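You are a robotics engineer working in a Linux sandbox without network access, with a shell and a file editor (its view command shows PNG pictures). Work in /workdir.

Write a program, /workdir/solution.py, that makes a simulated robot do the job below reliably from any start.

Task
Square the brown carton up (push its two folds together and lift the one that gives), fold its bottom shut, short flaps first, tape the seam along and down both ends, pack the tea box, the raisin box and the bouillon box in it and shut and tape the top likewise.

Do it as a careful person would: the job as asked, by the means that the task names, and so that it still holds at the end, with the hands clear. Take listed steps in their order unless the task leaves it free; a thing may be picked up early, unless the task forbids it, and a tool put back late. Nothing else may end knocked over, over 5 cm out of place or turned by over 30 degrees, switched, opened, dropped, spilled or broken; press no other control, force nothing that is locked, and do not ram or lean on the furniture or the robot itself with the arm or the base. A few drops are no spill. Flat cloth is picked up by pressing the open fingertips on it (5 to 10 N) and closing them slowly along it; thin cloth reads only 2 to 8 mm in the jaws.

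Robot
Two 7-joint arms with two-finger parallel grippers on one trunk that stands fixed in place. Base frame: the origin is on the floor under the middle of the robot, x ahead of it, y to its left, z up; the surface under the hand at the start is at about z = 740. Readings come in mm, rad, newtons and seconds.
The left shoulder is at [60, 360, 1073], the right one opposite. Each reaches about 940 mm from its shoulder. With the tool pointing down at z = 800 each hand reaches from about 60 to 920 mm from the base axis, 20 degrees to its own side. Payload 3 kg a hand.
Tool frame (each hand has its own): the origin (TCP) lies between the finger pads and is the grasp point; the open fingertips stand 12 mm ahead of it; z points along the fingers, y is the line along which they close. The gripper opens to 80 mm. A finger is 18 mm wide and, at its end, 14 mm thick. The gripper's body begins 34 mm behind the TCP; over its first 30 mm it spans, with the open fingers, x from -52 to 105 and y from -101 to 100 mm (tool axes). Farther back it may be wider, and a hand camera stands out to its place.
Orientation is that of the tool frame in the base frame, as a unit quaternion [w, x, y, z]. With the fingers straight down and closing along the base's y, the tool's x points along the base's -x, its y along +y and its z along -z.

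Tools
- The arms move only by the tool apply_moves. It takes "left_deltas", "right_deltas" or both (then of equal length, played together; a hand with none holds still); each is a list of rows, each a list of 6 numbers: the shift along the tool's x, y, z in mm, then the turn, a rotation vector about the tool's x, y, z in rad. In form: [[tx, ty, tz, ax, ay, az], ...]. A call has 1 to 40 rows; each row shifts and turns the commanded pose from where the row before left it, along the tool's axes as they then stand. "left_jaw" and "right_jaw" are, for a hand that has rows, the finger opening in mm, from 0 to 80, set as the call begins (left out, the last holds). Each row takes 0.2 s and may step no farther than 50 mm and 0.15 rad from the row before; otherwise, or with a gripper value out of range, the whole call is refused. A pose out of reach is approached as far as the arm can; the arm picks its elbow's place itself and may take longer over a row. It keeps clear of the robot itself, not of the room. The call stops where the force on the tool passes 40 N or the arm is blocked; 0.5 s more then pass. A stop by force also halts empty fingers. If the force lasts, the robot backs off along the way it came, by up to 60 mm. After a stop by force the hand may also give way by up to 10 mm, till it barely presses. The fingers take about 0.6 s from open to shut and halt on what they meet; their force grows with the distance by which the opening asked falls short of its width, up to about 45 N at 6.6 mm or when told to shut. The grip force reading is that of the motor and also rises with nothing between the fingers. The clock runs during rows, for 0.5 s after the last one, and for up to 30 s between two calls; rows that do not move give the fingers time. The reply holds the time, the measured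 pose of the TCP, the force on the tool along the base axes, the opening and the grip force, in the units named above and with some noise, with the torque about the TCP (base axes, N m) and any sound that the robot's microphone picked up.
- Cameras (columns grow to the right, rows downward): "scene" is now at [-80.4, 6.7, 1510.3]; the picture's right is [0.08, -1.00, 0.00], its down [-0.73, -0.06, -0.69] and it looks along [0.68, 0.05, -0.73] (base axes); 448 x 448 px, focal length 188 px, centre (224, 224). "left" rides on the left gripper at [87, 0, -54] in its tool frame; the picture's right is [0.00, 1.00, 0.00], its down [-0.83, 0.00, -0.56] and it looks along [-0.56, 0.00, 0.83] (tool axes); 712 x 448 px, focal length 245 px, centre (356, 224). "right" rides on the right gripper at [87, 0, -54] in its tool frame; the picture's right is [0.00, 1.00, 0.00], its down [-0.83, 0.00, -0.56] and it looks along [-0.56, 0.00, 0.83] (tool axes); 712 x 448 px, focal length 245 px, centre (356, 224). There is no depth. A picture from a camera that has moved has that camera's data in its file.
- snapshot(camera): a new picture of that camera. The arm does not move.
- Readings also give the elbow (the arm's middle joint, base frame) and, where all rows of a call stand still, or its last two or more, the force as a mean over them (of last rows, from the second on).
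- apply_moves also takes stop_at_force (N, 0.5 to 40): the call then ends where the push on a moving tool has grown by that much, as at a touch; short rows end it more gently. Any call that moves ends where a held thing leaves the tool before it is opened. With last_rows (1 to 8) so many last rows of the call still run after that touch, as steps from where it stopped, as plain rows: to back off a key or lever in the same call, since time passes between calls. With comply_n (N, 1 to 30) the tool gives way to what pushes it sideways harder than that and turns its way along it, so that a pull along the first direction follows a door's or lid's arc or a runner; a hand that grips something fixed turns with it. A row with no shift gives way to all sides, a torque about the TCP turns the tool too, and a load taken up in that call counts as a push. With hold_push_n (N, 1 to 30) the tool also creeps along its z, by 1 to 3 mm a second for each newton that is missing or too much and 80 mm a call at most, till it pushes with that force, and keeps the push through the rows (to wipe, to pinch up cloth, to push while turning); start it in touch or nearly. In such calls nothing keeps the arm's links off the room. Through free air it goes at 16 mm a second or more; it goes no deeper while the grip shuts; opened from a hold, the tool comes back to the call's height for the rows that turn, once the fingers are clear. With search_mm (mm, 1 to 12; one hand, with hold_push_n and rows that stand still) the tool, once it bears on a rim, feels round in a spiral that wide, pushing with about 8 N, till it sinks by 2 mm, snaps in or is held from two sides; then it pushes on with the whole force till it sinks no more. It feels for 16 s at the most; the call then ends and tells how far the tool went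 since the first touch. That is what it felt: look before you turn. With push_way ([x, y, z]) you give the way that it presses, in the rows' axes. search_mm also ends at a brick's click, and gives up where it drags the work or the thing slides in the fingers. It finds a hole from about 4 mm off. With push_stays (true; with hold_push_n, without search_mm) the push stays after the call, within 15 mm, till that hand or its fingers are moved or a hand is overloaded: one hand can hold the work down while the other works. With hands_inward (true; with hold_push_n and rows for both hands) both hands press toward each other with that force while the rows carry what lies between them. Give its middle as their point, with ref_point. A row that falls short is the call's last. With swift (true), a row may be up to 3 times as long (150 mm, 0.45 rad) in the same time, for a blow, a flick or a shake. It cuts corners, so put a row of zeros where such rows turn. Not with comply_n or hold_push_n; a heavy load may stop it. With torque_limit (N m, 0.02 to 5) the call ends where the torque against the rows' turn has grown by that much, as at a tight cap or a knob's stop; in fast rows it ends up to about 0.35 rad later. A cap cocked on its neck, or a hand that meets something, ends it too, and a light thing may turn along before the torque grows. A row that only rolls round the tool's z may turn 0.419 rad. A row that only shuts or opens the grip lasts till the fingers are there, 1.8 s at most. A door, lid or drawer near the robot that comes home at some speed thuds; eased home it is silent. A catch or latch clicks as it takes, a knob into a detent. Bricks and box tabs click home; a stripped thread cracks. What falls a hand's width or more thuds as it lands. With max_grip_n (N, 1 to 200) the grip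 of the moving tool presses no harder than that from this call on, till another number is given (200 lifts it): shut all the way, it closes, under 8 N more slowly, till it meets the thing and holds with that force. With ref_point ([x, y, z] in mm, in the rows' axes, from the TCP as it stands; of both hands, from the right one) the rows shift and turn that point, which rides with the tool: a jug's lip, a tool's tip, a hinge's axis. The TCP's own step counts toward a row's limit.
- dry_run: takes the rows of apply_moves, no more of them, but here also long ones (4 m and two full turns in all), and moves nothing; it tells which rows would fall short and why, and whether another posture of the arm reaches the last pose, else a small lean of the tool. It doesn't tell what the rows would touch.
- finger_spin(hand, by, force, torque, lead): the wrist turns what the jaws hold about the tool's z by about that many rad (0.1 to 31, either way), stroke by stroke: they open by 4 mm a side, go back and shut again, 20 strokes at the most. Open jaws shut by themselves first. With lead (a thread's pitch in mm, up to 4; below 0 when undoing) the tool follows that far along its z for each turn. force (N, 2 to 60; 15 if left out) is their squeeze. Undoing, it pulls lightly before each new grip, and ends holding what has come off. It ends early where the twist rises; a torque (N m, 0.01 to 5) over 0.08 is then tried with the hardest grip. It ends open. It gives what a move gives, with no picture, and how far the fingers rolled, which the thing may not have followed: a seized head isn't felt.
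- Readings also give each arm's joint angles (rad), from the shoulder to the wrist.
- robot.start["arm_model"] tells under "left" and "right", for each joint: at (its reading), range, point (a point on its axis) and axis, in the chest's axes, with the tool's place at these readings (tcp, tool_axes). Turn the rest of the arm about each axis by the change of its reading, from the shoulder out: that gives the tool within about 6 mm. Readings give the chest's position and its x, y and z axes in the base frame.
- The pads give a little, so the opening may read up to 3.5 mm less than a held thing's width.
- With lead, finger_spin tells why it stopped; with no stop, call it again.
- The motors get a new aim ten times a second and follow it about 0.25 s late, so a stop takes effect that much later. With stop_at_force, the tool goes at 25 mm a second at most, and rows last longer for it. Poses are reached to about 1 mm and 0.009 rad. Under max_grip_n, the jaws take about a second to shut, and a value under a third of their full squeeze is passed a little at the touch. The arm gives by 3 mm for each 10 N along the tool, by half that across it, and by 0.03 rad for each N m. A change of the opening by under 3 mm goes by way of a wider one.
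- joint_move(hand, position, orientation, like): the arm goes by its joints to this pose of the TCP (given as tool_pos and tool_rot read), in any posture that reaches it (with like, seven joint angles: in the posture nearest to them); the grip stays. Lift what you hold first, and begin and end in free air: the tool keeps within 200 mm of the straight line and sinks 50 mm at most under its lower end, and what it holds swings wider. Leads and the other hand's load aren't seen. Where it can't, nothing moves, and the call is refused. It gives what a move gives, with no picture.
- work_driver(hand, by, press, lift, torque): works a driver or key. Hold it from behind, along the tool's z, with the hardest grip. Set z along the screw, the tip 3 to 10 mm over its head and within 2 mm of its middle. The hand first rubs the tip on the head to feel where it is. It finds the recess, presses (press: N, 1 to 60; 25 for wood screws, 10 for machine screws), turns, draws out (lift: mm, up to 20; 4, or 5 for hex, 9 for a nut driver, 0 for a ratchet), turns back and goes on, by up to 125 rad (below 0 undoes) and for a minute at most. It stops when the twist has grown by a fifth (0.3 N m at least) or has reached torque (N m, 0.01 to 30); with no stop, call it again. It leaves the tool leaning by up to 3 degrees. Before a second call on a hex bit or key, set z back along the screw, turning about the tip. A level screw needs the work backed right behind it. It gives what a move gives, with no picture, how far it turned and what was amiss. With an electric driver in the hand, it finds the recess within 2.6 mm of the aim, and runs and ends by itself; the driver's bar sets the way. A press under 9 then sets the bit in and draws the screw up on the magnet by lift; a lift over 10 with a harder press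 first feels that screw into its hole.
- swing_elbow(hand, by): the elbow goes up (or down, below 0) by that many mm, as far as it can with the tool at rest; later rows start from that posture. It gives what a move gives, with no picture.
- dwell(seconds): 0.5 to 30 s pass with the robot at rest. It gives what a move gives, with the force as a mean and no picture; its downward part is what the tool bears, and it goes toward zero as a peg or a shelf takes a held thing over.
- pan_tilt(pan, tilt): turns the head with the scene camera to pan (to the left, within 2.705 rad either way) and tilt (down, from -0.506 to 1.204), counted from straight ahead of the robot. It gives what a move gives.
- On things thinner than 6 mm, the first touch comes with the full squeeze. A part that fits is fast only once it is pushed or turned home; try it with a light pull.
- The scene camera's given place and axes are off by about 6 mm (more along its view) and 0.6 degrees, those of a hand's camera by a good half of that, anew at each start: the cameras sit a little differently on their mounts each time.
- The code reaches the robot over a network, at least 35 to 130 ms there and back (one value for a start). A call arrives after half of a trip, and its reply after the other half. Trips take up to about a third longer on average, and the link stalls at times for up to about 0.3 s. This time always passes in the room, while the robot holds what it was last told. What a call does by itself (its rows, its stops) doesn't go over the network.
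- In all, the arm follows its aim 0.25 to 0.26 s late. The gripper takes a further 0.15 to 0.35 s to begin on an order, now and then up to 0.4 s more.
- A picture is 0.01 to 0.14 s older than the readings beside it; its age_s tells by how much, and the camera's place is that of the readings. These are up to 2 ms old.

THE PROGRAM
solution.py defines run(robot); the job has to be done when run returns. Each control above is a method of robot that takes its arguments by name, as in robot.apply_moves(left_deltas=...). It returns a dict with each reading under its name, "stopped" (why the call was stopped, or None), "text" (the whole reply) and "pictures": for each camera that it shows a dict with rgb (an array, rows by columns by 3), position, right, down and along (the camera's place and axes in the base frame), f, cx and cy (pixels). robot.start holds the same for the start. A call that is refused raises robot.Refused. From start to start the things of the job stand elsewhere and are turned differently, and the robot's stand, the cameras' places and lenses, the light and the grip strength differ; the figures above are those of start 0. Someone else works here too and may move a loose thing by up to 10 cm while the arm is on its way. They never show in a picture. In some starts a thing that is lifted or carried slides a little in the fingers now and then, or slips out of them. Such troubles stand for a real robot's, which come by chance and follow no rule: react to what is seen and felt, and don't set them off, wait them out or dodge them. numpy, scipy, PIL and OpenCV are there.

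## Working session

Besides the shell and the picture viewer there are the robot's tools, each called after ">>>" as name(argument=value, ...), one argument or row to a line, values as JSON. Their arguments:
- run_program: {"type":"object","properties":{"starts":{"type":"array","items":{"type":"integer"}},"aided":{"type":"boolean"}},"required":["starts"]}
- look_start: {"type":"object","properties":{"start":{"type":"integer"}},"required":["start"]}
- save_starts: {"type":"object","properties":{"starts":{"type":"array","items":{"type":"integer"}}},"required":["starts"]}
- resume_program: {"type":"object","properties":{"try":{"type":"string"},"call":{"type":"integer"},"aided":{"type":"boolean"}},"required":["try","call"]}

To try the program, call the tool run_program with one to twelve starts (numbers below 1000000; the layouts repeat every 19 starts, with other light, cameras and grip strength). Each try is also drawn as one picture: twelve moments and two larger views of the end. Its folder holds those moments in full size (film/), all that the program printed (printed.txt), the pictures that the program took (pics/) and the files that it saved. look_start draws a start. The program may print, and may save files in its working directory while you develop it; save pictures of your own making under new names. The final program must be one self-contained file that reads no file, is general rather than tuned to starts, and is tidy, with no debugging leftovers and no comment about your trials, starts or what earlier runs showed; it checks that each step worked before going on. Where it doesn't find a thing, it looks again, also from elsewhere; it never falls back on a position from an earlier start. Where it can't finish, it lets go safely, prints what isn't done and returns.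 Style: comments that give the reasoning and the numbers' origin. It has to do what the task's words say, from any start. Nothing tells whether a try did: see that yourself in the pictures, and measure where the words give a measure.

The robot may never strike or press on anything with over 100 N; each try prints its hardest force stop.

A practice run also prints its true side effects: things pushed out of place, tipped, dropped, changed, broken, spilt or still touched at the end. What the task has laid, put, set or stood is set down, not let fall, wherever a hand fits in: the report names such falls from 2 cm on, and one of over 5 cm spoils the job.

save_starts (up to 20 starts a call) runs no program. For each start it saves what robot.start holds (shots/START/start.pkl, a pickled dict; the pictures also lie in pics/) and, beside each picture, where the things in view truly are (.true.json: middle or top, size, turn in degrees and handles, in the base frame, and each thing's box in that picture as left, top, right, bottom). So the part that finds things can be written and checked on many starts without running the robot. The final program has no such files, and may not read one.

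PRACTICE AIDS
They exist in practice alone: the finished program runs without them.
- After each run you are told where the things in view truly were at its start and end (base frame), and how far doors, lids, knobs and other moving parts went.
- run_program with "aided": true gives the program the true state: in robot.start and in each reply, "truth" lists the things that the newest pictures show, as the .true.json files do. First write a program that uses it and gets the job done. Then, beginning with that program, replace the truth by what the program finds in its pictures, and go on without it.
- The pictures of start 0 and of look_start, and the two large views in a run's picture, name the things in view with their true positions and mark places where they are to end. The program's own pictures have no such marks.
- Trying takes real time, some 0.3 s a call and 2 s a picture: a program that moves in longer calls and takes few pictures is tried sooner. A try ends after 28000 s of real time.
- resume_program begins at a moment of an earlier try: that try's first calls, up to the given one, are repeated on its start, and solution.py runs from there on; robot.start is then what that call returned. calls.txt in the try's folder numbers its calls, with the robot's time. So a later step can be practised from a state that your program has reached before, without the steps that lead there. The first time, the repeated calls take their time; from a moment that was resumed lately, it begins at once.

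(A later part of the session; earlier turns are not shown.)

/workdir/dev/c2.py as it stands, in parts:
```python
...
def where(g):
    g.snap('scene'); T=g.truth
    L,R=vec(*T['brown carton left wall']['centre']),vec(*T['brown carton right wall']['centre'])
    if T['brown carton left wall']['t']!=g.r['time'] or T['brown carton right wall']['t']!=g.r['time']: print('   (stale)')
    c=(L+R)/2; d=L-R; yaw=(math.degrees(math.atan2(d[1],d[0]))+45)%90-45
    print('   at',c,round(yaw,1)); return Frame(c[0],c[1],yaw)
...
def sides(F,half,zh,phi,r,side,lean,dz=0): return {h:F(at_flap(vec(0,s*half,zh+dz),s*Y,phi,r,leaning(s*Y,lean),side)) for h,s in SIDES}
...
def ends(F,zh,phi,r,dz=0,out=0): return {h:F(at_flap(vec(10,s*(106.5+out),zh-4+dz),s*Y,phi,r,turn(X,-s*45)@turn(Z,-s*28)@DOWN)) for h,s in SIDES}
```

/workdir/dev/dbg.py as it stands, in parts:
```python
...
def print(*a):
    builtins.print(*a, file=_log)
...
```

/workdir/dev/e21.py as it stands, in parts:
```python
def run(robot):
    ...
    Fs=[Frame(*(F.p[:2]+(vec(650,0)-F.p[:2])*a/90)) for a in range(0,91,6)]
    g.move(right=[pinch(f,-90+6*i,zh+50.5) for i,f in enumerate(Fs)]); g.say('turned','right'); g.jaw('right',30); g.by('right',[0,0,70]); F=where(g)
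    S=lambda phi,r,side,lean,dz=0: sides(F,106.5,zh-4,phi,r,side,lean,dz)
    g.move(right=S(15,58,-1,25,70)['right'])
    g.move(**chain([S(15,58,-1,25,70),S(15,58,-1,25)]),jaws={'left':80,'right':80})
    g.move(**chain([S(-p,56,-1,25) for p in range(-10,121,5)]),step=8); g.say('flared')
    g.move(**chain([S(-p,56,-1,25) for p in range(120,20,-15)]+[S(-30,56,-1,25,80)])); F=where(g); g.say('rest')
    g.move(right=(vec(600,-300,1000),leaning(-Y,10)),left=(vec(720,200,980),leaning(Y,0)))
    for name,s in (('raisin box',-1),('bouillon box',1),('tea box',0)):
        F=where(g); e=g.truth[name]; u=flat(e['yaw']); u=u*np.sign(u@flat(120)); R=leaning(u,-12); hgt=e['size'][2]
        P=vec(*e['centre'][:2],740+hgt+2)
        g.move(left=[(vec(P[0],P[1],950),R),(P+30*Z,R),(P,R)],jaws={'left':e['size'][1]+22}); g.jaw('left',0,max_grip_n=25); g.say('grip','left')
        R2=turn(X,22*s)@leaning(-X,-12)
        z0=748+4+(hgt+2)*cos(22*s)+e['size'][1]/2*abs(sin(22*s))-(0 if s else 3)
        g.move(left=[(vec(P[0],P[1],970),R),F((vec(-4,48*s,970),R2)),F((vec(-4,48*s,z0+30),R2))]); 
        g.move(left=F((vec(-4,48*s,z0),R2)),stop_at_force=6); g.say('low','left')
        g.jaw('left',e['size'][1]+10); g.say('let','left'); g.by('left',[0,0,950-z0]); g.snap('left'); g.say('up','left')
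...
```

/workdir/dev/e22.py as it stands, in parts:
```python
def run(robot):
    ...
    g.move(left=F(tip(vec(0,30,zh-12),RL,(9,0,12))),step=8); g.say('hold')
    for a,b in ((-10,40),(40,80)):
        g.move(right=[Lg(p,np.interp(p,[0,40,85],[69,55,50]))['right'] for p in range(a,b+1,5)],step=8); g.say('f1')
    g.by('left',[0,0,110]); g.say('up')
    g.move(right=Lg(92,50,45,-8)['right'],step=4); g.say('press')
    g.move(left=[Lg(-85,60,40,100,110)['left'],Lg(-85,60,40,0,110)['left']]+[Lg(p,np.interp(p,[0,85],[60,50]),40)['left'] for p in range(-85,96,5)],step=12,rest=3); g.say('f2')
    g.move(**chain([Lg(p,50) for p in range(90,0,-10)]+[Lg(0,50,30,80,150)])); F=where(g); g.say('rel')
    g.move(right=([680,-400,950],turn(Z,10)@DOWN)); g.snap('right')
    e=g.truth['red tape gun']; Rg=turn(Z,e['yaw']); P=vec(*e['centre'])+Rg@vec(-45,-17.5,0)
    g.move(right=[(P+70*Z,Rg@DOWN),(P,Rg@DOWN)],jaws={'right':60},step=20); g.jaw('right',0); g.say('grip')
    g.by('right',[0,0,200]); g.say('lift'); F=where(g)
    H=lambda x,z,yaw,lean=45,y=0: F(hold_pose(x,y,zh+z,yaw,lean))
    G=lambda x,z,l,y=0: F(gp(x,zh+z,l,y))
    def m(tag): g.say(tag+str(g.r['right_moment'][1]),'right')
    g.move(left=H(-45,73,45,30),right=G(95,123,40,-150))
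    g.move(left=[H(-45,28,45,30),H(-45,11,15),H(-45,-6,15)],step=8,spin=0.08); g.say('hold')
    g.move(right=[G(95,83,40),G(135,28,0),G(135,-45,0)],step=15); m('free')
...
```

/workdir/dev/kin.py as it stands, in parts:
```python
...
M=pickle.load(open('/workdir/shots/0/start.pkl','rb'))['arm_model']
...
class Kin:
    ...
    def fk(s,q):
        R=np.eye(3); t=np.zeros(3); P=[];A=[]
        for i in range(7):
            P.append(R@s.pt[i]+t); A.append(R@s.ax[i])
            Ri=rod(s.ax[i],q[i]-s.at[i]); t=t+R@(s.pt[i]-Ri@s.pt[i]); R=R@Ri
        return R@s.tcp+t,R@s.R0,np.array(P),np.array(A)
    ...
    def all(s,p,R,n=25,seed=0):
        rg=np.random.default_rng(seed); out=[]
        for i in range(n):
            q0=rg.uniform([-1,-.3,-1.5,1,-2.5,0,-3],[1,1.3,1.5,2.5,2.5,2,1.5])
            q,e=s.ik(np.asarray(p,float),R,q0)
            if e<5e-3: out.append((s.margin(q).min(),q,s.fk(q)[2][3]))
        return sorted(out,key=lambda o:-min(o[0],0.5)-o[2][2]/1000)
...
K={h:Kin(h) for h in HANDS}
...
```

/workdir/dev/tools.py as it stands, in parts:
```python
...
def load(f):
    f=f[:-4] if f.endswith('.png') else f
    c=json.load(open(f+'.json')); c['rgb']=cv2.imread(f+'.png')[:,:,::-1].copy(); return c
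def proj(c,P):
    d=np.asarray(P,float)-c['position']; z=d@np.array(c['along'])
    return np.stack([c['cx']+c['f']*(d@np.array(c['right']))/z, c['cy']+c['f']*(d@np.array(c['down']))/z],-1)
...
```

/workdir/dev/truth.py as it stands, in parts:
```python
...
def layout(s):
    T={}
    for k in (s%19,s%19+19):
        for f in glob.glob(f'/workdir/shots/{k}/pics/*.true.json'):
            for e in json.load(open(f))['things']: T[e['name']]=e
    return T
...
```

View /workdir/pics/m.png

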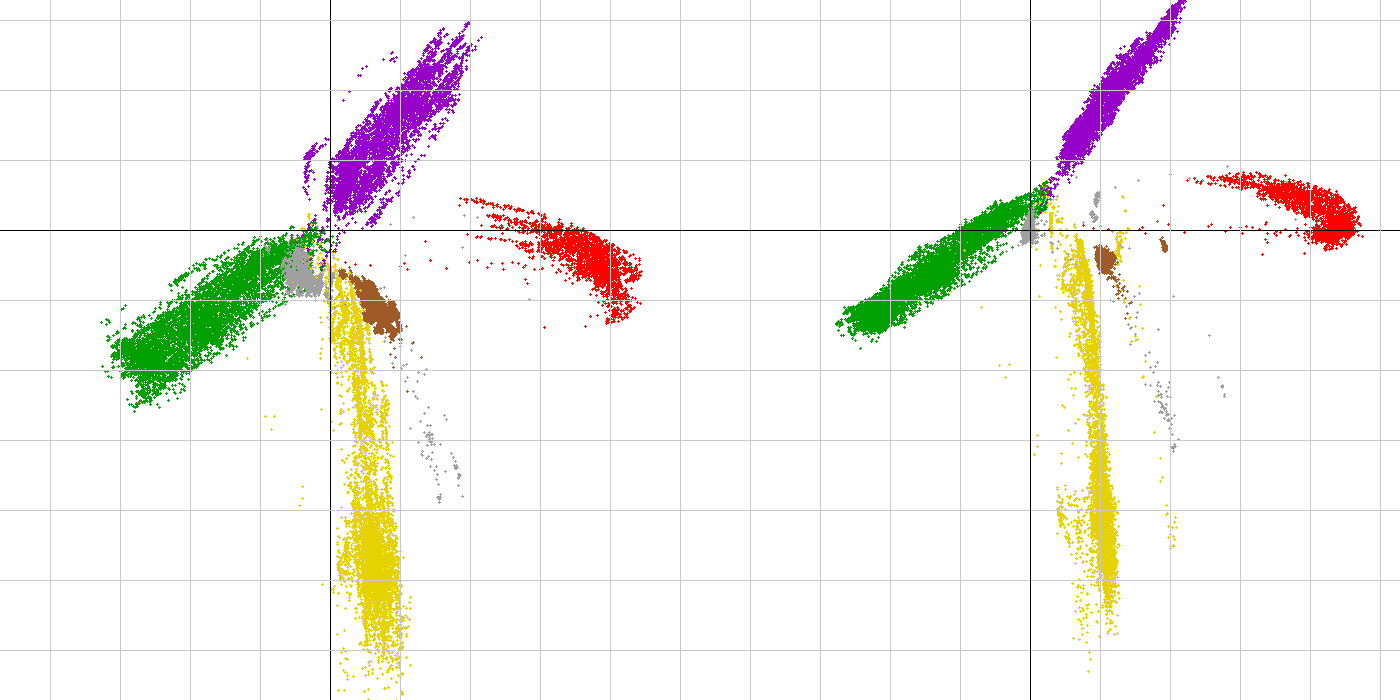

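```bash
mkdir -p /workdir/src; cd /workdir/src; cat > p1_geometry.py <<'E'
"""Set up a flat carton, tape its bottom, pack three boxes in it, and shut and tape its top.

Lengths are in mm, angles in degrees, forces in N, places in the robot's base frame.
A pose is a pair (position, 3 x 3 axes).

The carton weighs under 1 N and a crease takes about 0.3 N m to bend, so one hand alone would only
shove it about. Every fold is therefore made by both hands against each other, or by one while the
other holds, and the carton is turned between steps so that the flaps in work lie left and right.
"""
import itertools
import math

import cv2
import numpy as np
from scipy.spatial.transform import Rotation

# ---------------------------------------------------------------- geometry

X, Y, Z = np.eye(3)
SIDES = {"left": 1, "right": -1}
TABLE = 740.0


def vec(*numbers):
    return np.array(numbers, float)


def norm(v):
    return float(np.linalg.norm(v))


def sin(angle):
    return math.sin(math.radians(angle))


def cos(angle):
    return math.cos(math.radians(angle))


def wrap(angle, period=360):
    return (angle + period / 2) % period - period / 2


def span(start, end, step):
    """Even steps from start to end, both included, none longer than step."""
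    return np.linspace(start, end, max(1, math.ceil(abs(end - start) / step)) + 1)


def heading(angle):
    return vec(cos(angle), sin(angle), 0)


def turn(axis, angle):
    return cv2.Rodrigues(np.asarray(axis, float) * math.radians(angle))[0]


def axes(fingers, camera_side):
    return np.column_stack([camera_side, np.cross(fingers, camera_side), fingers])


def leaning(out, lean):
    """Axes of a hand whose camera is on the side `out` and whose wrist leans that way from upright."""
    return axes(-cos(lean) * Z - sin(lean) * out, cos(lean) * out - sin(lean) * Z)


DOWN = leaning(-X, 0)


def with_point(point, R, at):
    """The pose with axes R that brings `point` of the tool frame to the place `at`."""
    return np.asarray(at, float) - R @ np.asarray(point, float), R


class Frame:
    """A place and heading on the table. Heights stay those of the base frame."""

    def __init__(self, x, y, yaw=0.0):
        self.origin, self.yaw, self.R = vec(x, y, 0), yaw, turn(Z, yaw)

    def points(self, P):
        return self.origin + np.asarray(P, float) @ self.R.T

    def local(self, P):
        return (np.asarray(P, float) - self.origin) @ self.R

    def pose(self, pose):
        return self.points(pose[0]), self.R @ pose[1]

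    def toward(self, other, part):
        x, y, _ = self.origin + part * (other.origin - self.origin)
        return Frame(x, y, self.yaw + part * (other.yaw - self.yaw))


# ---------------------------------------------------------------- the things, as sets of convex parts

CUBE = np.array(list(itertools.product((0, 1), repeat=3)), float)

# The carton is 210 x 150 mm inside, of 3.5 mm board. Heights count from the middle of its walls.
LENGTH, WIDTH, BOARD, FLAP = 210.0, 150.0, 3.5, 75.0
END, SIDE = (LENGTH + BOARD) / 2, (WIDTH + BOARD) / 2   # from the middle to a short, a long flap's crease
SHORT_CREASE, LONG_CREASE = 47.0, 51.0                  # the long flaps fold over the short ones
SEALED = LONG_CREASE + BOARD / 2                        # to the outside of a shut end
OPEN = LONG_CREASE + FLAP                               # to the edge of an open one

BOXES = {"raisin": (85.0, 54.0, 30.0), "bouillon": (75.0, 45.0, 32.0), "tea": (105.0, 56.0, 40.0)}

# The tape gun lies on its side. Its frame has x from the handle toward the roller, and z up.
GUN_HEIGHT = 29.0                       # of that frame over the table
GUN_GRIP = vec(-45, -17.5, 0)           # on the handle, as near the centre of weight as the hand fits
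GUN_ROLLER = vec(142, -50.5, 0)
ROLLER_RADIUS, HANDLE_WIDTH = 12.0, 22.0


def block(low, high):
    return np.asarray(low, float) + CUBE * np.subtract(high, low)


def drum(x, y, radius, low, high):
    return np.array([(x + radius * cos(a), y + radius * sin(a), z) for a in range(0, 360, 15) for z in (low, high)])


GUN_RED = [block((-153, -28.5, -17), (-21, -6.5, 17)), drum(38.5, 9, 37, 24, 25), drum(38.5, 9, 14, 25, 29)]
GUN_REST = [drum(38.5, 9, 53.5, -24, 24), drum(142, -50.5, ROLLER_RADIUS, -25, 25)]


class Gun:
    """State: x, y, yaw. Only the red parts are matched, since the roll has the carton's colour."""
    colour = "red"

    def __init__(self, flipped=False):
        self.flipped = flipped
        self.state, self.doubt = np.zeros(3), vec(30, 30, 15)

    def frame(self):
        return Frame(*self.state[:3])

    def parts(self, state, shapes=GUN_RED):
        if self.flipped:
            shapes = [part * (1, -1, -1) for part in (shapes[:1] if shapes is GUN_RED else shapes)]
        return [Frame(*state).points(part + (TABLE + GUN_HEIGHT) * Z) for part in shapes]


class Box:
    """State: x, y, yaw. The size is given as it lies: length, width, height."""

    def __init__(self, name, size):
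        self.colour, self.size = name, vec(*size)
        self.state, self.doubt = np.zeros(3), vec(30, 30, 20)

    def frame(self):
        return Frame(*self.state[:3])

    def parts(self, state):
        return [Frame(*state).points((CUBE - (0.5, 0.5, 0)) * self.size + TABLE * Z)]


class Carton:
    """State: x, y, yaw, the angle between its walls, and how far the four flaps in work are folded in.

    Its own axes are a (along the seam), b (across) and c (out of the end in work). Standing or
    lying, yaw is the heading of a; on end, that of c. The flaps are those at +a, -a, +b and -b.
    """
    colour = "card"
    ATTITUDES = {"standing": np.eye(3), "lying": np.column_stack([X, Z, -Y]), "on end": np.column_stack([-Z, Y, X])}

    def __init__(self, attitude, sealed, x, y, yaw, corner=90.0, flaps=(0, 0, 0, 0)):
        self.attitude, self.sealed = attitude, sealed     # sealed: the end that is not in work is shut
        self.state = vec(x, y, yaw, corner, *flaps)
        self.doubt = vec(30, 30, 15, 5, 10, 10, 10, 10)

    def frame(self, quarter=0):
        """The carton's place; with quarter = 90, turned so that the seam runs along the frame's y."""
        x, y, yaw = self.state[:3]
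        return Frame(x, y, yaw - quarter)

    @property
    def middle(self):
        """Height of the walls' middle when it stands."""
        return TABLE + (SEALED if self.sealed else OPEN)

    @property
    def rim(self):
        return self.middle + LONG_CREASE

    @property
    def flaps(self):
        return self.state[4:]

    def parts(self, state):
        a, b = X * LENGTH / 2, heading(state[3]) * WIDTH / 2
        panels = []
        for (middle, along, crease), fold in zip(
                ((a, b, SHORT_CREASE), (-a, -b, SHORT_CREASE), (b, -a, LONG_CREASE), (-b, a, LONG_CREASE)), state[4:]):
            out = vec(along[1], -along[0], 0) / norm(along)
            centre = middle + out * BOARD / 2
            panels.append((centre - crease * Z, 2 * along, BOARD * out, 2 * crease * Z))
            # The slots between the flaps take about 2.5 mm off each of their sides.
            slotted = 2 * along * (1 - 2.5 / norm(along))
            for up, angle in ((Z, fold), (-Z, 90.0 * self.sealed)):
                panels.append((centre + crease * up, slotted, BOARD * (cos(angle) * out + sin(angle) * up),
                               FLAP * (cos(angle) * up - sin(angle) * out)))
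        panels = np.array(panels)
        corners = (panels[:, :1] + (CUBE - (0.5, 0.5, 0)) @ panels[:, 1:]) @ self.ATTITUDES[self.attitude].T
        height = {"standing": self.middle, "lying": TABLE + BOARD + b[1], "on end": TABLE + BOARD + LENGTH / 2}
        return list(Frame(*state[:3]).points(corners + height[self.attitude] * Z))

E
cat > p2_vision.py <<'E'

# ---------------------------------------------------------------- seeing

# Colours are judged by log(R/G) and log(B/G), which shade does not change. The table is the
# reference for a camera's cast; white lies at WHITE from it. Glare only moves a colour toward
# white, so each material keeps its direction from there: (hue from, hue to, least saturation).
TABLE_CAST, WHITE = vec(-0.105, -0.165), vec(0.07, 0.16)
HUES = {"table": (227, 266, 0.07), "card": (288, 334, 0.12), "red": (336, 375, 0.33),
        "tea": (185, 225, 0.11), "raisin": (25, 85, 0.07), "bouillon": (267, 289, 0.2)}


class View:
    """One picture, with its camera's geometry and its pixels sorted by material."""

    def __init__(self, name, picture, cast, mount):
        self.name, self.mount = name, mount
        self.eye = vec(*picture["position"])
        self.axes = np.column_stack([picture["right"], picture["down"], picture["along"]])
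        self.focal, self.centre = picture["f"], vec(picture["cx"], picture["cy"]) - 0.5
        self.rgb = cv2.GaussianBlur(np.asarray(picture["rgb"], np.float32), (0, 0), 0.8)
        self.shape = self.rgb.shape[:2]
        logs = np.log(self.rgb + 4)
        chroma = logs[..., [0, 2]] - logs[..., [1]]
        self.cast = self.table_colour(chroma, cast)
        self.tint = (chroma - self.cast - WHITE).astype(np.float32)
        self.saturation = np.hypot(self.tint[..., 0], self.tint[..., 1])
        self.hue = np.degrees(np.arctan2(self.tint[..., 1], self.tint[..., 0]))

    def table_colour(self, chroma, guess):
        """The commonest colour near the guess, among unclipped pixels where the table should be."""
        x, y = self.ground(TABLE)
        bright = self.rgb.max(axis=2)
        sample = chroma[(x > 590) & (x < 950) & (y > -750) & (y < 330) & (bright > 40) & (bright < 240)][::7]
        for radius in (0.17, 0.1, 0.06, 0.04, 0.04):
            near = sample[np.linalg.norm(sample - guess, axis=1) < radius]
            if len(near) > 150:
                guess = np.median(near, axis=0)
        return guess

    def camera(self):
        """Place and axes of the camera, corrected by how it sits on its mount."""
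        return self.eye + self.axes @ self.mount[:3], self.axes @ cv2.Rodrigues(np.radians(self.mount[3:]))[0]

    def project(self, points):
        eye, R = self.camera()
        seen = (points - eye) @ R
        return self.centre + self.focal * seen[..., :2] / np.maximum(seen[..., 2:], 1.0)

    def ground(self, height):
        """x and y at which each pixel's ray comes down to that height."""
        eye, R = self.camera()
        rows, columns = np.indices(self.shape, dtype=np.float32)
        u, v = (columns - self.centre[0]) / self.focal, (rows - self.centre[1]) / self.focal
        ray = [R[i, 0] * u + R[i, 1] * v + R[i, 2] for i in range(3)]
        reach = (height - eye[2]) / np.minimum(ray[2], -1e-3)
        return eye[0] + reach * ray[0], eye[1] + reach * ray[1]

    def mask(self, colour):
        low, high, saturation = HUES[colour]
        return ((self.hue - low) % 360 < high - low) & (self.saturation > saturation)

    def evidence(self, colour):
        """1 on that colour, 0 on others, and in between on what is grey: print, glare or the robot."""
        return np.where(self.mask(colour), 1, np.where(self.saturation < 0.07, 0.3, 0)).astype(np.float32)

    def read(self, image, pixels, outside=0.0):
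        flat = np.asarray(pixels, np.float32).reshape(-1, pixels.shape[-2], 2)
        values = cv2.remap(image, flat, None, cv2.INTER_LINEAR, borderValue=(outside,) * 3)
        return values.reshape(pixels.shape[:-1] + image.shape[2:])

    def holds(self, pixels, border=3):
        return np.all((pixels > border) & (pixels < vec(*self.shape[::-1]) - border - 1), axis=-1)


def outline(view, parts, spacing=5.0):
    """Points on the outline of the parts in a view: their two corners, the share of the second, the normal."""
    pixels = view.project(np.vstack(parts))
    hulls, first = [], 0
    for part in parts:
        hulls.append(first + cv2.convexHull(pixels[first:first + len(part)].astype(np.float32), returnPoints=False)[:, 0])
        first += len(part)
    start, end = np.concatenate(hulls), np.concatenate([np.roll(hull, -1) for hull in hulls])
    edges = pixels[end] - pixels[start]
    lengths = np.maximum(np.linalg.norm(edges, axis=1), 1e-6)
    normals = edges[:, ::-1] * (1, -1) / lengths[:, None]
    counts = np.minimum(np.round(lengths / spacing), 60).astype(int)
    edge = np.repeat(np.arange(len(counts)), counts)
    share = np.concatenate([(np.arange(n) + 0.5) / max(n, 1) for n in counts])[:, None]
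    corners = np.vstack(parts)
    at = view.project(corners[start[edge]] * (1 - share) + corners[end[edge]] * share)
    keep = view.holds(at)
    bounds = np.cumsum([0] + [len(hull) for hull in hulls[:-1]])
    for beyond in (1.0, 4.0):
        depth = (at + beyond * normals[edge]) @ normals.T - np.sum(pixels[start] * normals, axis=1)
        keep &= np.maximum.reduceat(depth, bounds, axis=1).min(axis=1) > 0 if len(at) else keep
    return start[edge][keep], end[edge][keep], share[keep], normals[edge][keep], at[keep]


def find_edges(view, evidence, at, normals, reach):
    """How far along each normal the colour ends, in pixels, and whether it clearly does."""
    steps = np.arange(-reach - 4, reach + 4.5, 1.0)
    profile = view.read(evidence, at[:, None] + steps[:, None] * normals[:, None], np.nan)
    drop = np.nan_to_num(sum(profile[:, 4 - k:len(steps) - 4 - k] - profile[:, 4 + k:len(steps) - 4 + k]
                             for k in range(1, 5)) / 4)
    best = np.argmax(drop * (1 - 0.3 * (steps[4:-4] / reach) ** 2), axis=1)
    found = drop[np.arange(len(at)), best] > 0.4
    # Colour bleeds a little across an edge; the edge itself is where the picture changes fastest.
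    fine = steps[4:-4][best][:, None] + np.arange(-2.25, 2.3, 0.5)
    change = np.sum(np.diff(view.read(view.rgb, at[:, None] + fine[..., None] * normals[:, None]), axis=1) ** 2, axis=2)
    weight = change ** 2 + 1e-6
    return np.sum(weight * (fine[:, 1:] - 0.25), axis=1) / weight.sum(axis=1), found


def fit(things, views, reaches=(14, 10, 6, 4, 3, 3), mounts=()):
    """Moves the things, and the given camera mounts, till the outlines lie on the pictures' edges.

    Returns the share of outline points that then lie on an edge.
    """
    unknowns = [thing.state for thing in things] + list(mounts)
    # A hand's camera sits about 3.5 mm and 0.35 degrees off its stated place.
    doubt = np.concatenate([thing.doubt for thing in things] + [vec(3, 3, 3, 0.3, 0.3, 0.3)] * len(mounts))
    prior = np.concatenate(unknowns)
    slots = [(array, i) for array in unknowns for i in range(len(array))]
    evidence = {(thing, view): view.evidence(thing.colour) for thing in things for view in views}
    matches = []

    def misses():
        corners = {thing: np.vstack(thing.parts(thing.state)) for thing in things}
        return np.concatenate([
            np.sum((view.project(corners[thing][a] * (1 - share) + corners[thing][b] * share) - edge) * normals, axis=1)
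            for thing, view, a, b, share, normals, edge in matches])

    for reach in reaches:
        matches, total = [], 0
        for thing, view in evidence:
            a, b, share, normals, at = outline(view, thing.parts(thing.state))
            if len(at):
                offset, ok = find_edges(view, evidence[thing, view], at, normals, reach)
                matches.append((thing, view, a[ok], b[ok], share[ok], normals[ok], (at + offset[:, None] * normals)[ok]))
                total += len(at)
        if sum(len(match[2]) for match in matches) < 8:
            return 0.0
        miss, slopes = misses(), []
        for array, i in slots:
            array[i] += 0.01
            slopes.append((misses() - miss) / 0.01)
            array[i] -= 0.01
        slopes, step = np.array(slopes).T, np.zeros(len(slots))
        for tolerance in (reach, reach / 2, reach / 3, reach / 3):
            # Neighbouring points err alike, so each counts as a measurement good to about 2 pixels.
            weighted = slopes.T * (0.25 / (1 + ((miss + slopes @ step) / tolerance) ** 2) ** 2)
            step = np.linalg.solve(weighted @ slopes + np.diag(doubt ** -2.0),
                                   (prior - np.concatenate(unknowns)) / doubt ** 2 - weighted @ miss)
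        for (array, i), change in zip(slots, step):
            array[i] += change
    return float(np.sum(np.abs(misses()) < 2.0)) / total


def search(thing, views, radius, yaws):
    """Puts the thing at the place and heading, around its present ones, where most of it has its colour."""
    chance = np.random.default_rng(0)
    parts = thing.parts(thing.state)
    body = thing.frame().local(np.vstack([chance.dirichlet(np.full(len(part), 1.2 / len(part)), 180 // len(parts)) @ part
                                          for part in parts]))
    steps = np.linspace(-radius, radius, 21)
    shifts = np.array([(x, y, 0) for x in steps for y in steps]) + thing.frame().origin
    images = [cv2.GaussianBlur(view.evidence(thing.colour), (0, 0), 3) for view in views]
    yaws = thing.state[2] + np.asarray(yaws, float)
    scores = np.array([sum(view.read(image, view.project(shifts[:, None] + body @ turn(Z, yaw).T), 0.3).mean(axis=1)
                           for view, image in zip(views, images)) for yaw in yaws])
    k, i = np.unravel_index(np.argmax(scores), scores.shape)
    thing.state[:3] = shifts[i, 0], shifts[i, 1], yaws[k]


def patch(views, colour, height, size, table):
    """Where on the table the views show most of a colour within a square of that size, and how much."""
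    cell = 5.0
    x, y = np.meshgrid(np.arange(table.front, table.front + 480, cell), np.arange(table.left - 1320, table.left, cell))
    grid = np.dstack([x, y, np.full(x.shape, height)])
    votes, looks = np.zeros(x.shape, np.float32), np.zeros(x.shape, np.float32)
    for view in views:
        pixels = view.project(grid)
        votes += view.read(view.mask(colour) * np.minimum(view.saturation / 0.3, 1), pixels)
        looks += view.holds(pixels)
    cells = int(size / cell) | 1
    density = cv2.GaussianBlur(votes / np.maximum(looks, 1), (0, 0), cells / 3, borderType=cv2.BORDER_CONSTANT)
    best = np.unravel_index(np.argmax(density), density.shape)
    return vec(x[best], y[best]), float(density[best])


class Table:
    """The table's front edge (x) and left edge (y), found where its colour ends."""

    def __init__(self, views):
        x, y = np.meshgrid(np.arange(420, 760, 2.0), np.arange(-400, 700, 2.0), indexing="ij")
        grid = np.dstack([x, y, np.full(x.shape, TABLE)])
        votes = sum(view.read(view.mask("table").astype(np.float32), view.project(grid)) for view in views)
        green = votes / np.maximum(sum(view.holds(view.project(grid)) for view in views), 1)
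        rows = green[:, y[0] < 300].mean(axis=1)
        self.front = float(x[np.argmax(rows[8:] - rows[:-8]) + 4, 0])
        columns = green[(x[:, 0] > self.front + 10) & (x[:, 0] < self.front + 70)].mean(axis=0)
        self.left = float(y[0, np.argmax(np.cumsum((columns - 0.5) * (y[0] > 150)))])

E
cat > /workdir/dev/v1.py <<'E'
import sys,time; sys.path.insert(0,'/workdir/dev')
from tools import load; from truth import *
for f in ('p1_geometry','p2_vision'): exec(open(f'/workdir/src/{f}.py').read())
np.set_printoptions(precision=1,suppress=True,linewidth=200)
def draw(v,things):
    im=np.clip(v.rgb,0,255).astype(np.uint8)[:,:,::-1].copy()
    for t in things:
        for p in outline(v,t.parts(t.state))[4]: cv2.circle(im,(int(round(p[0]*4)),int(round(p[1]*4))),3,(255,0,255),-1,cv2.LINE_AA,2)
    return im
if __name__=='__main__':
  ims=[]
  for s in map(int,sys.argv[1:]):
    t0=time.time(); T=layout(s); M={c:np.zeros(6) for c in SIDES}
    V=[View(c,load(f'/workdir/shots/{s}/pics/000_{c}'),TABLE_CAST,M[c]) for c in SIDES]
    tb=Table(V); o=f'{s} tab {tb.front:.0f} {tb.left:.0f}'; th=[]
    def rep(t,e,per,off=0):
        if e is None: return f' {t.state[:3].round()}'
        c=vec(*e['centre'])+off*heading(e['yaw']); return ' (%.0f %.0f %.0f)'%(*(t.state[:2]-c[:2]),wrap(t.state[2]-e['yaw'],per))
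    c=Carton('lying',False,*patch(V,'card',747,260,tb)[0],60,178); c.doubt[3:]=0.01; search(c,V,60,range(-90,90,6)); th.append(c)
    g=Gun(); g.state[:2]=patch(V,'red',785,120,tb)[0]; search(g,V,110,range(-180,180,8)); th.append(g)
    for n,sz in BOXES.items():
        b=Box(n,sz); b.state[:2],d=patch(V,n,760,60,tb); search(b,V,30,range(0,180,10)); th.append(b)
    for t in th: fit([t],V)
    q=fit(th,V,(8,6,4,3),list(M.values())); o+=f' q{q:.2f}'
    for t,n,per,off in zip(th,('brown carton','red tape gun','raisin box','bouillon box','tea box'),(180,360,180,180,180),(75,0,0,0,0)):
        o+=f' | {fit([t],V,(3,)):.2f}'+rep(t,T.get(n),per,off)
    print(o,f'{time.time()-t0:.1f}s'); ims.append(np.hstack([draw(v,th) for v in V]))
  cv2.imwrite('/workdir/pics/m.png',np.vstack(ims[:3]))
E
cd /workdir/dev; python3 v1.py 23 14 9 0 1 2 3 4 5 6 7 8 10 11 12 13 15 16 17 18 21 24 26 28 35; python3 - <<'E'
from kin import *
k=K['left']; t,R,P,A=k.fk(k.at)
print([round(np.linalg.norm(P[i+1]-P[i]),1) for i in range(6)], R.T@(P[6]-t), R.T@(P[5]-t),P[1], k.rng.round(2).tolist())
E
```

```text
23 tab 526 436 q0.86 | 0.93 (3 -0 1) | 0.59 (-0 1 -1) | 0.90 (-1 -1 0) | 0.89 (-0 -1 1) | 0.65 (-2 -1 -1) 1.5s
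14 tab 570 402 q0.80 | 0.92 (-0 3 1) | 0.30 [ 778. -615.  152.] | 0.62 (0 5 1) | 0.88 (-0 4 -0) | 0.74 (-1 4 0) 1.5s
9 tab 524 348 q0.92 | 1.00 [ 730. -284.    8.] | 0.58 [ 749. -663.    8.] | 0.94 (-0 1 1) | 0.86 (0 1 1) | 0.92 (-1 2 1) 1.5s
0 tab 524 398 q0.91 | 0.97 (-2 2 1) | 0.64 (-5 4 -1) | 0.97 (-4 3 -0) | 1.00 (-4 3 -0) | 0.89 (-4 2 0) 1.4s
1 tab 578 372 q0.82 | 0.98 (3 -0 -0) | 0.31 [ 766. -628.  138.] | 0.32 (13 13 41) | 0.97 (2 -1 -1) | 0.97 (4 1 1) 1.3s
2 tab 528 446 q0.78 | 0.70 (2 1 1) | 0.71 (-2 3 -1) | 0.90 (-1 1 -1) | 0.81 (-1 3 0) | 0.98 (-1 3 0) 1.5s
3 tab 526 496 q0.86 | 0.96 (0 1 -0) | 0.67 [ 732. -499.   14.] | 0.95 (0 2 0) | 0.77 (1 1 -0) | 0.72 (0 0 -2) 1.6s
4 tab 522 448 q0.87 | 0.99 (-3 0 1) | 0.23 (-87 -29 161) | 0.79 (-3 -0 0) | 1.00 (-3 0 0) | 0.70 (-3 0 -1) 1.6s
5 tab 530 398 q0.88 | 0.97 (-2 0 0) | 0.60 (-4 1 -1) | 0.95 (-3 1 1) | 1.00 (-4 1 -1) | 0.72 (-4 2 2) 1.6s
6 tab 526 540 q0.86 | 0.88 (1 1 -0) | 0.68 (0 -1 1) | 0.90 (-0 -1 -0) | 1.00 (0 1 0) | 0.81 (0 0 0) 1.5s
7 tab 528 394 q0.89 | 0.99 [ 742. -293.   21.] | 0.36 (-79 -47 131) | 0.85 (2 -1 -1) | 0.98 (4 0 -0) | 0.80 (2 -1 -0) 1.6s
8 tab 526 344 q0.88 | 0.89 (3 1 -0) | 0.72 [ 737. -697.  -15.] | 0.96 (3 -0 -0) | 1.00 (1 -1 -0) | 0.88 (3 -2 -1) 1.6s
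10 tab 524 448 q0.92 | 0.99 (-1 2 0) | 0.59 (-5 5 -2) | 0.88 (0 2 0) | 1.00 (-1 2 0) | 0.86 (-1 2 0) 1.5s
11 tab 572 502 q0.85 | 0.85 (0 -0 -1) | 0.24 [ 697. -546.  143.] | 1.00 (2 1 1) | 1.00 (3 2 -0) | 0.96 (3 2 1) 1.4s
12 tab 534 546 q0.93 | 0.98 (2 2 -0) | 0.70 (-0 4 -1) | 0.98 (2 2 1) | 1.00 (1 2 -0) | 0.89 (2 -0 -0) 1.6s
13 tab 528 544 q0.93 | 0.99 (0 -0 0) | 0.64 (-1 2 -1) | 1.00 (-2 0 -1) | 1.00 (-2 -0 0) | 0.87 (-2 1 1) 1.5s
15 tab 512 454 q0.82 | 0.88 (-1 2 0) | 0.39 [ 674. -553.  144.] | 0.74 (-0 3 0) | 1.00 (1 5 0) | 0.84 (-0 3 0) 1.5s
16 tab 526 496 q0.87 | 0.89 (3 1 0) | 0.77 (-1 4 -2) | 0.94 (2 2 -1) | 0.78 (4 3 0) | 0.84 (3 3 -0) 1.6s
17 tab 522 440 q0.46 | 0.15 (-54 -28 -89) | 0.75 (-5 -1 -2) | 0.98 (-1 -1 1) | 1.00 (-2 -2 1) | 0.75 (-0 -1 -0) 1.6s
18 tab 574 390 q0.87 | 0.93 (4 0 1) | 0.33 (-73 -43 130) | 0.98 (4 0 0) | 0.82 (3 0 0) | 0.88 (4 0 -1) 1.5s
21 tab 528 450 q0.50 | 0.28 (-50 48 -88) | 0.78 (-5 -3 -2) | 0.89 (1 -0 -1) | 0.98 (3 2 0) | 0.67 (1 3 1) 1.6s
24 tab 530 402 q0.91 | 0.98 (-3 2 0) | 0.60 (-7 4 -1) | 1.00 (-2 4 1) | 1.00 (-3 4 0) | 0.86 (-3 4 1) 1.7s
26 tab 528 392 q0.88 | 0.95 [ 744. -293.   21.] | 0.57 (-2 1 -2) | 0.97 (4 -1 -1) | 0.97 (4 -2 -0) | 0.73 (3 -3 1) 1.5s
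28 tab 526 350 q0.92 | 1.00 [ 730. -285.    8.] | 0.67 [ 746. -662.    7.] | 0.94 (2 1 -0) | 1.00 (3 3 1) | 0.90 (1 2 0) 1.5s
35 tab 528 498 q0.83 | 0.90 (3 -0 1) | 0.57 (-1 2 -2) | 0.89 (1 1 -0) | 1.00 (1 1 0) | 0.68 (1 1 -0) 1.5s
[np.float64(0.0), np.float64(316.0), np.float64(82.4), np.float64(392.8), np.float64(0.0), np.float64(138.6)] [   0.    0. -100.] [  82.4   31.  -207. ] [  60.  360. 1073.] [[-2.86, 2.86], [-1.73, 1.73], [-2.86, 2.86], [0.1, 3.04], [-2.86, 2.86], [-0.58, 3.12], [-3.65, 2.08]]
```

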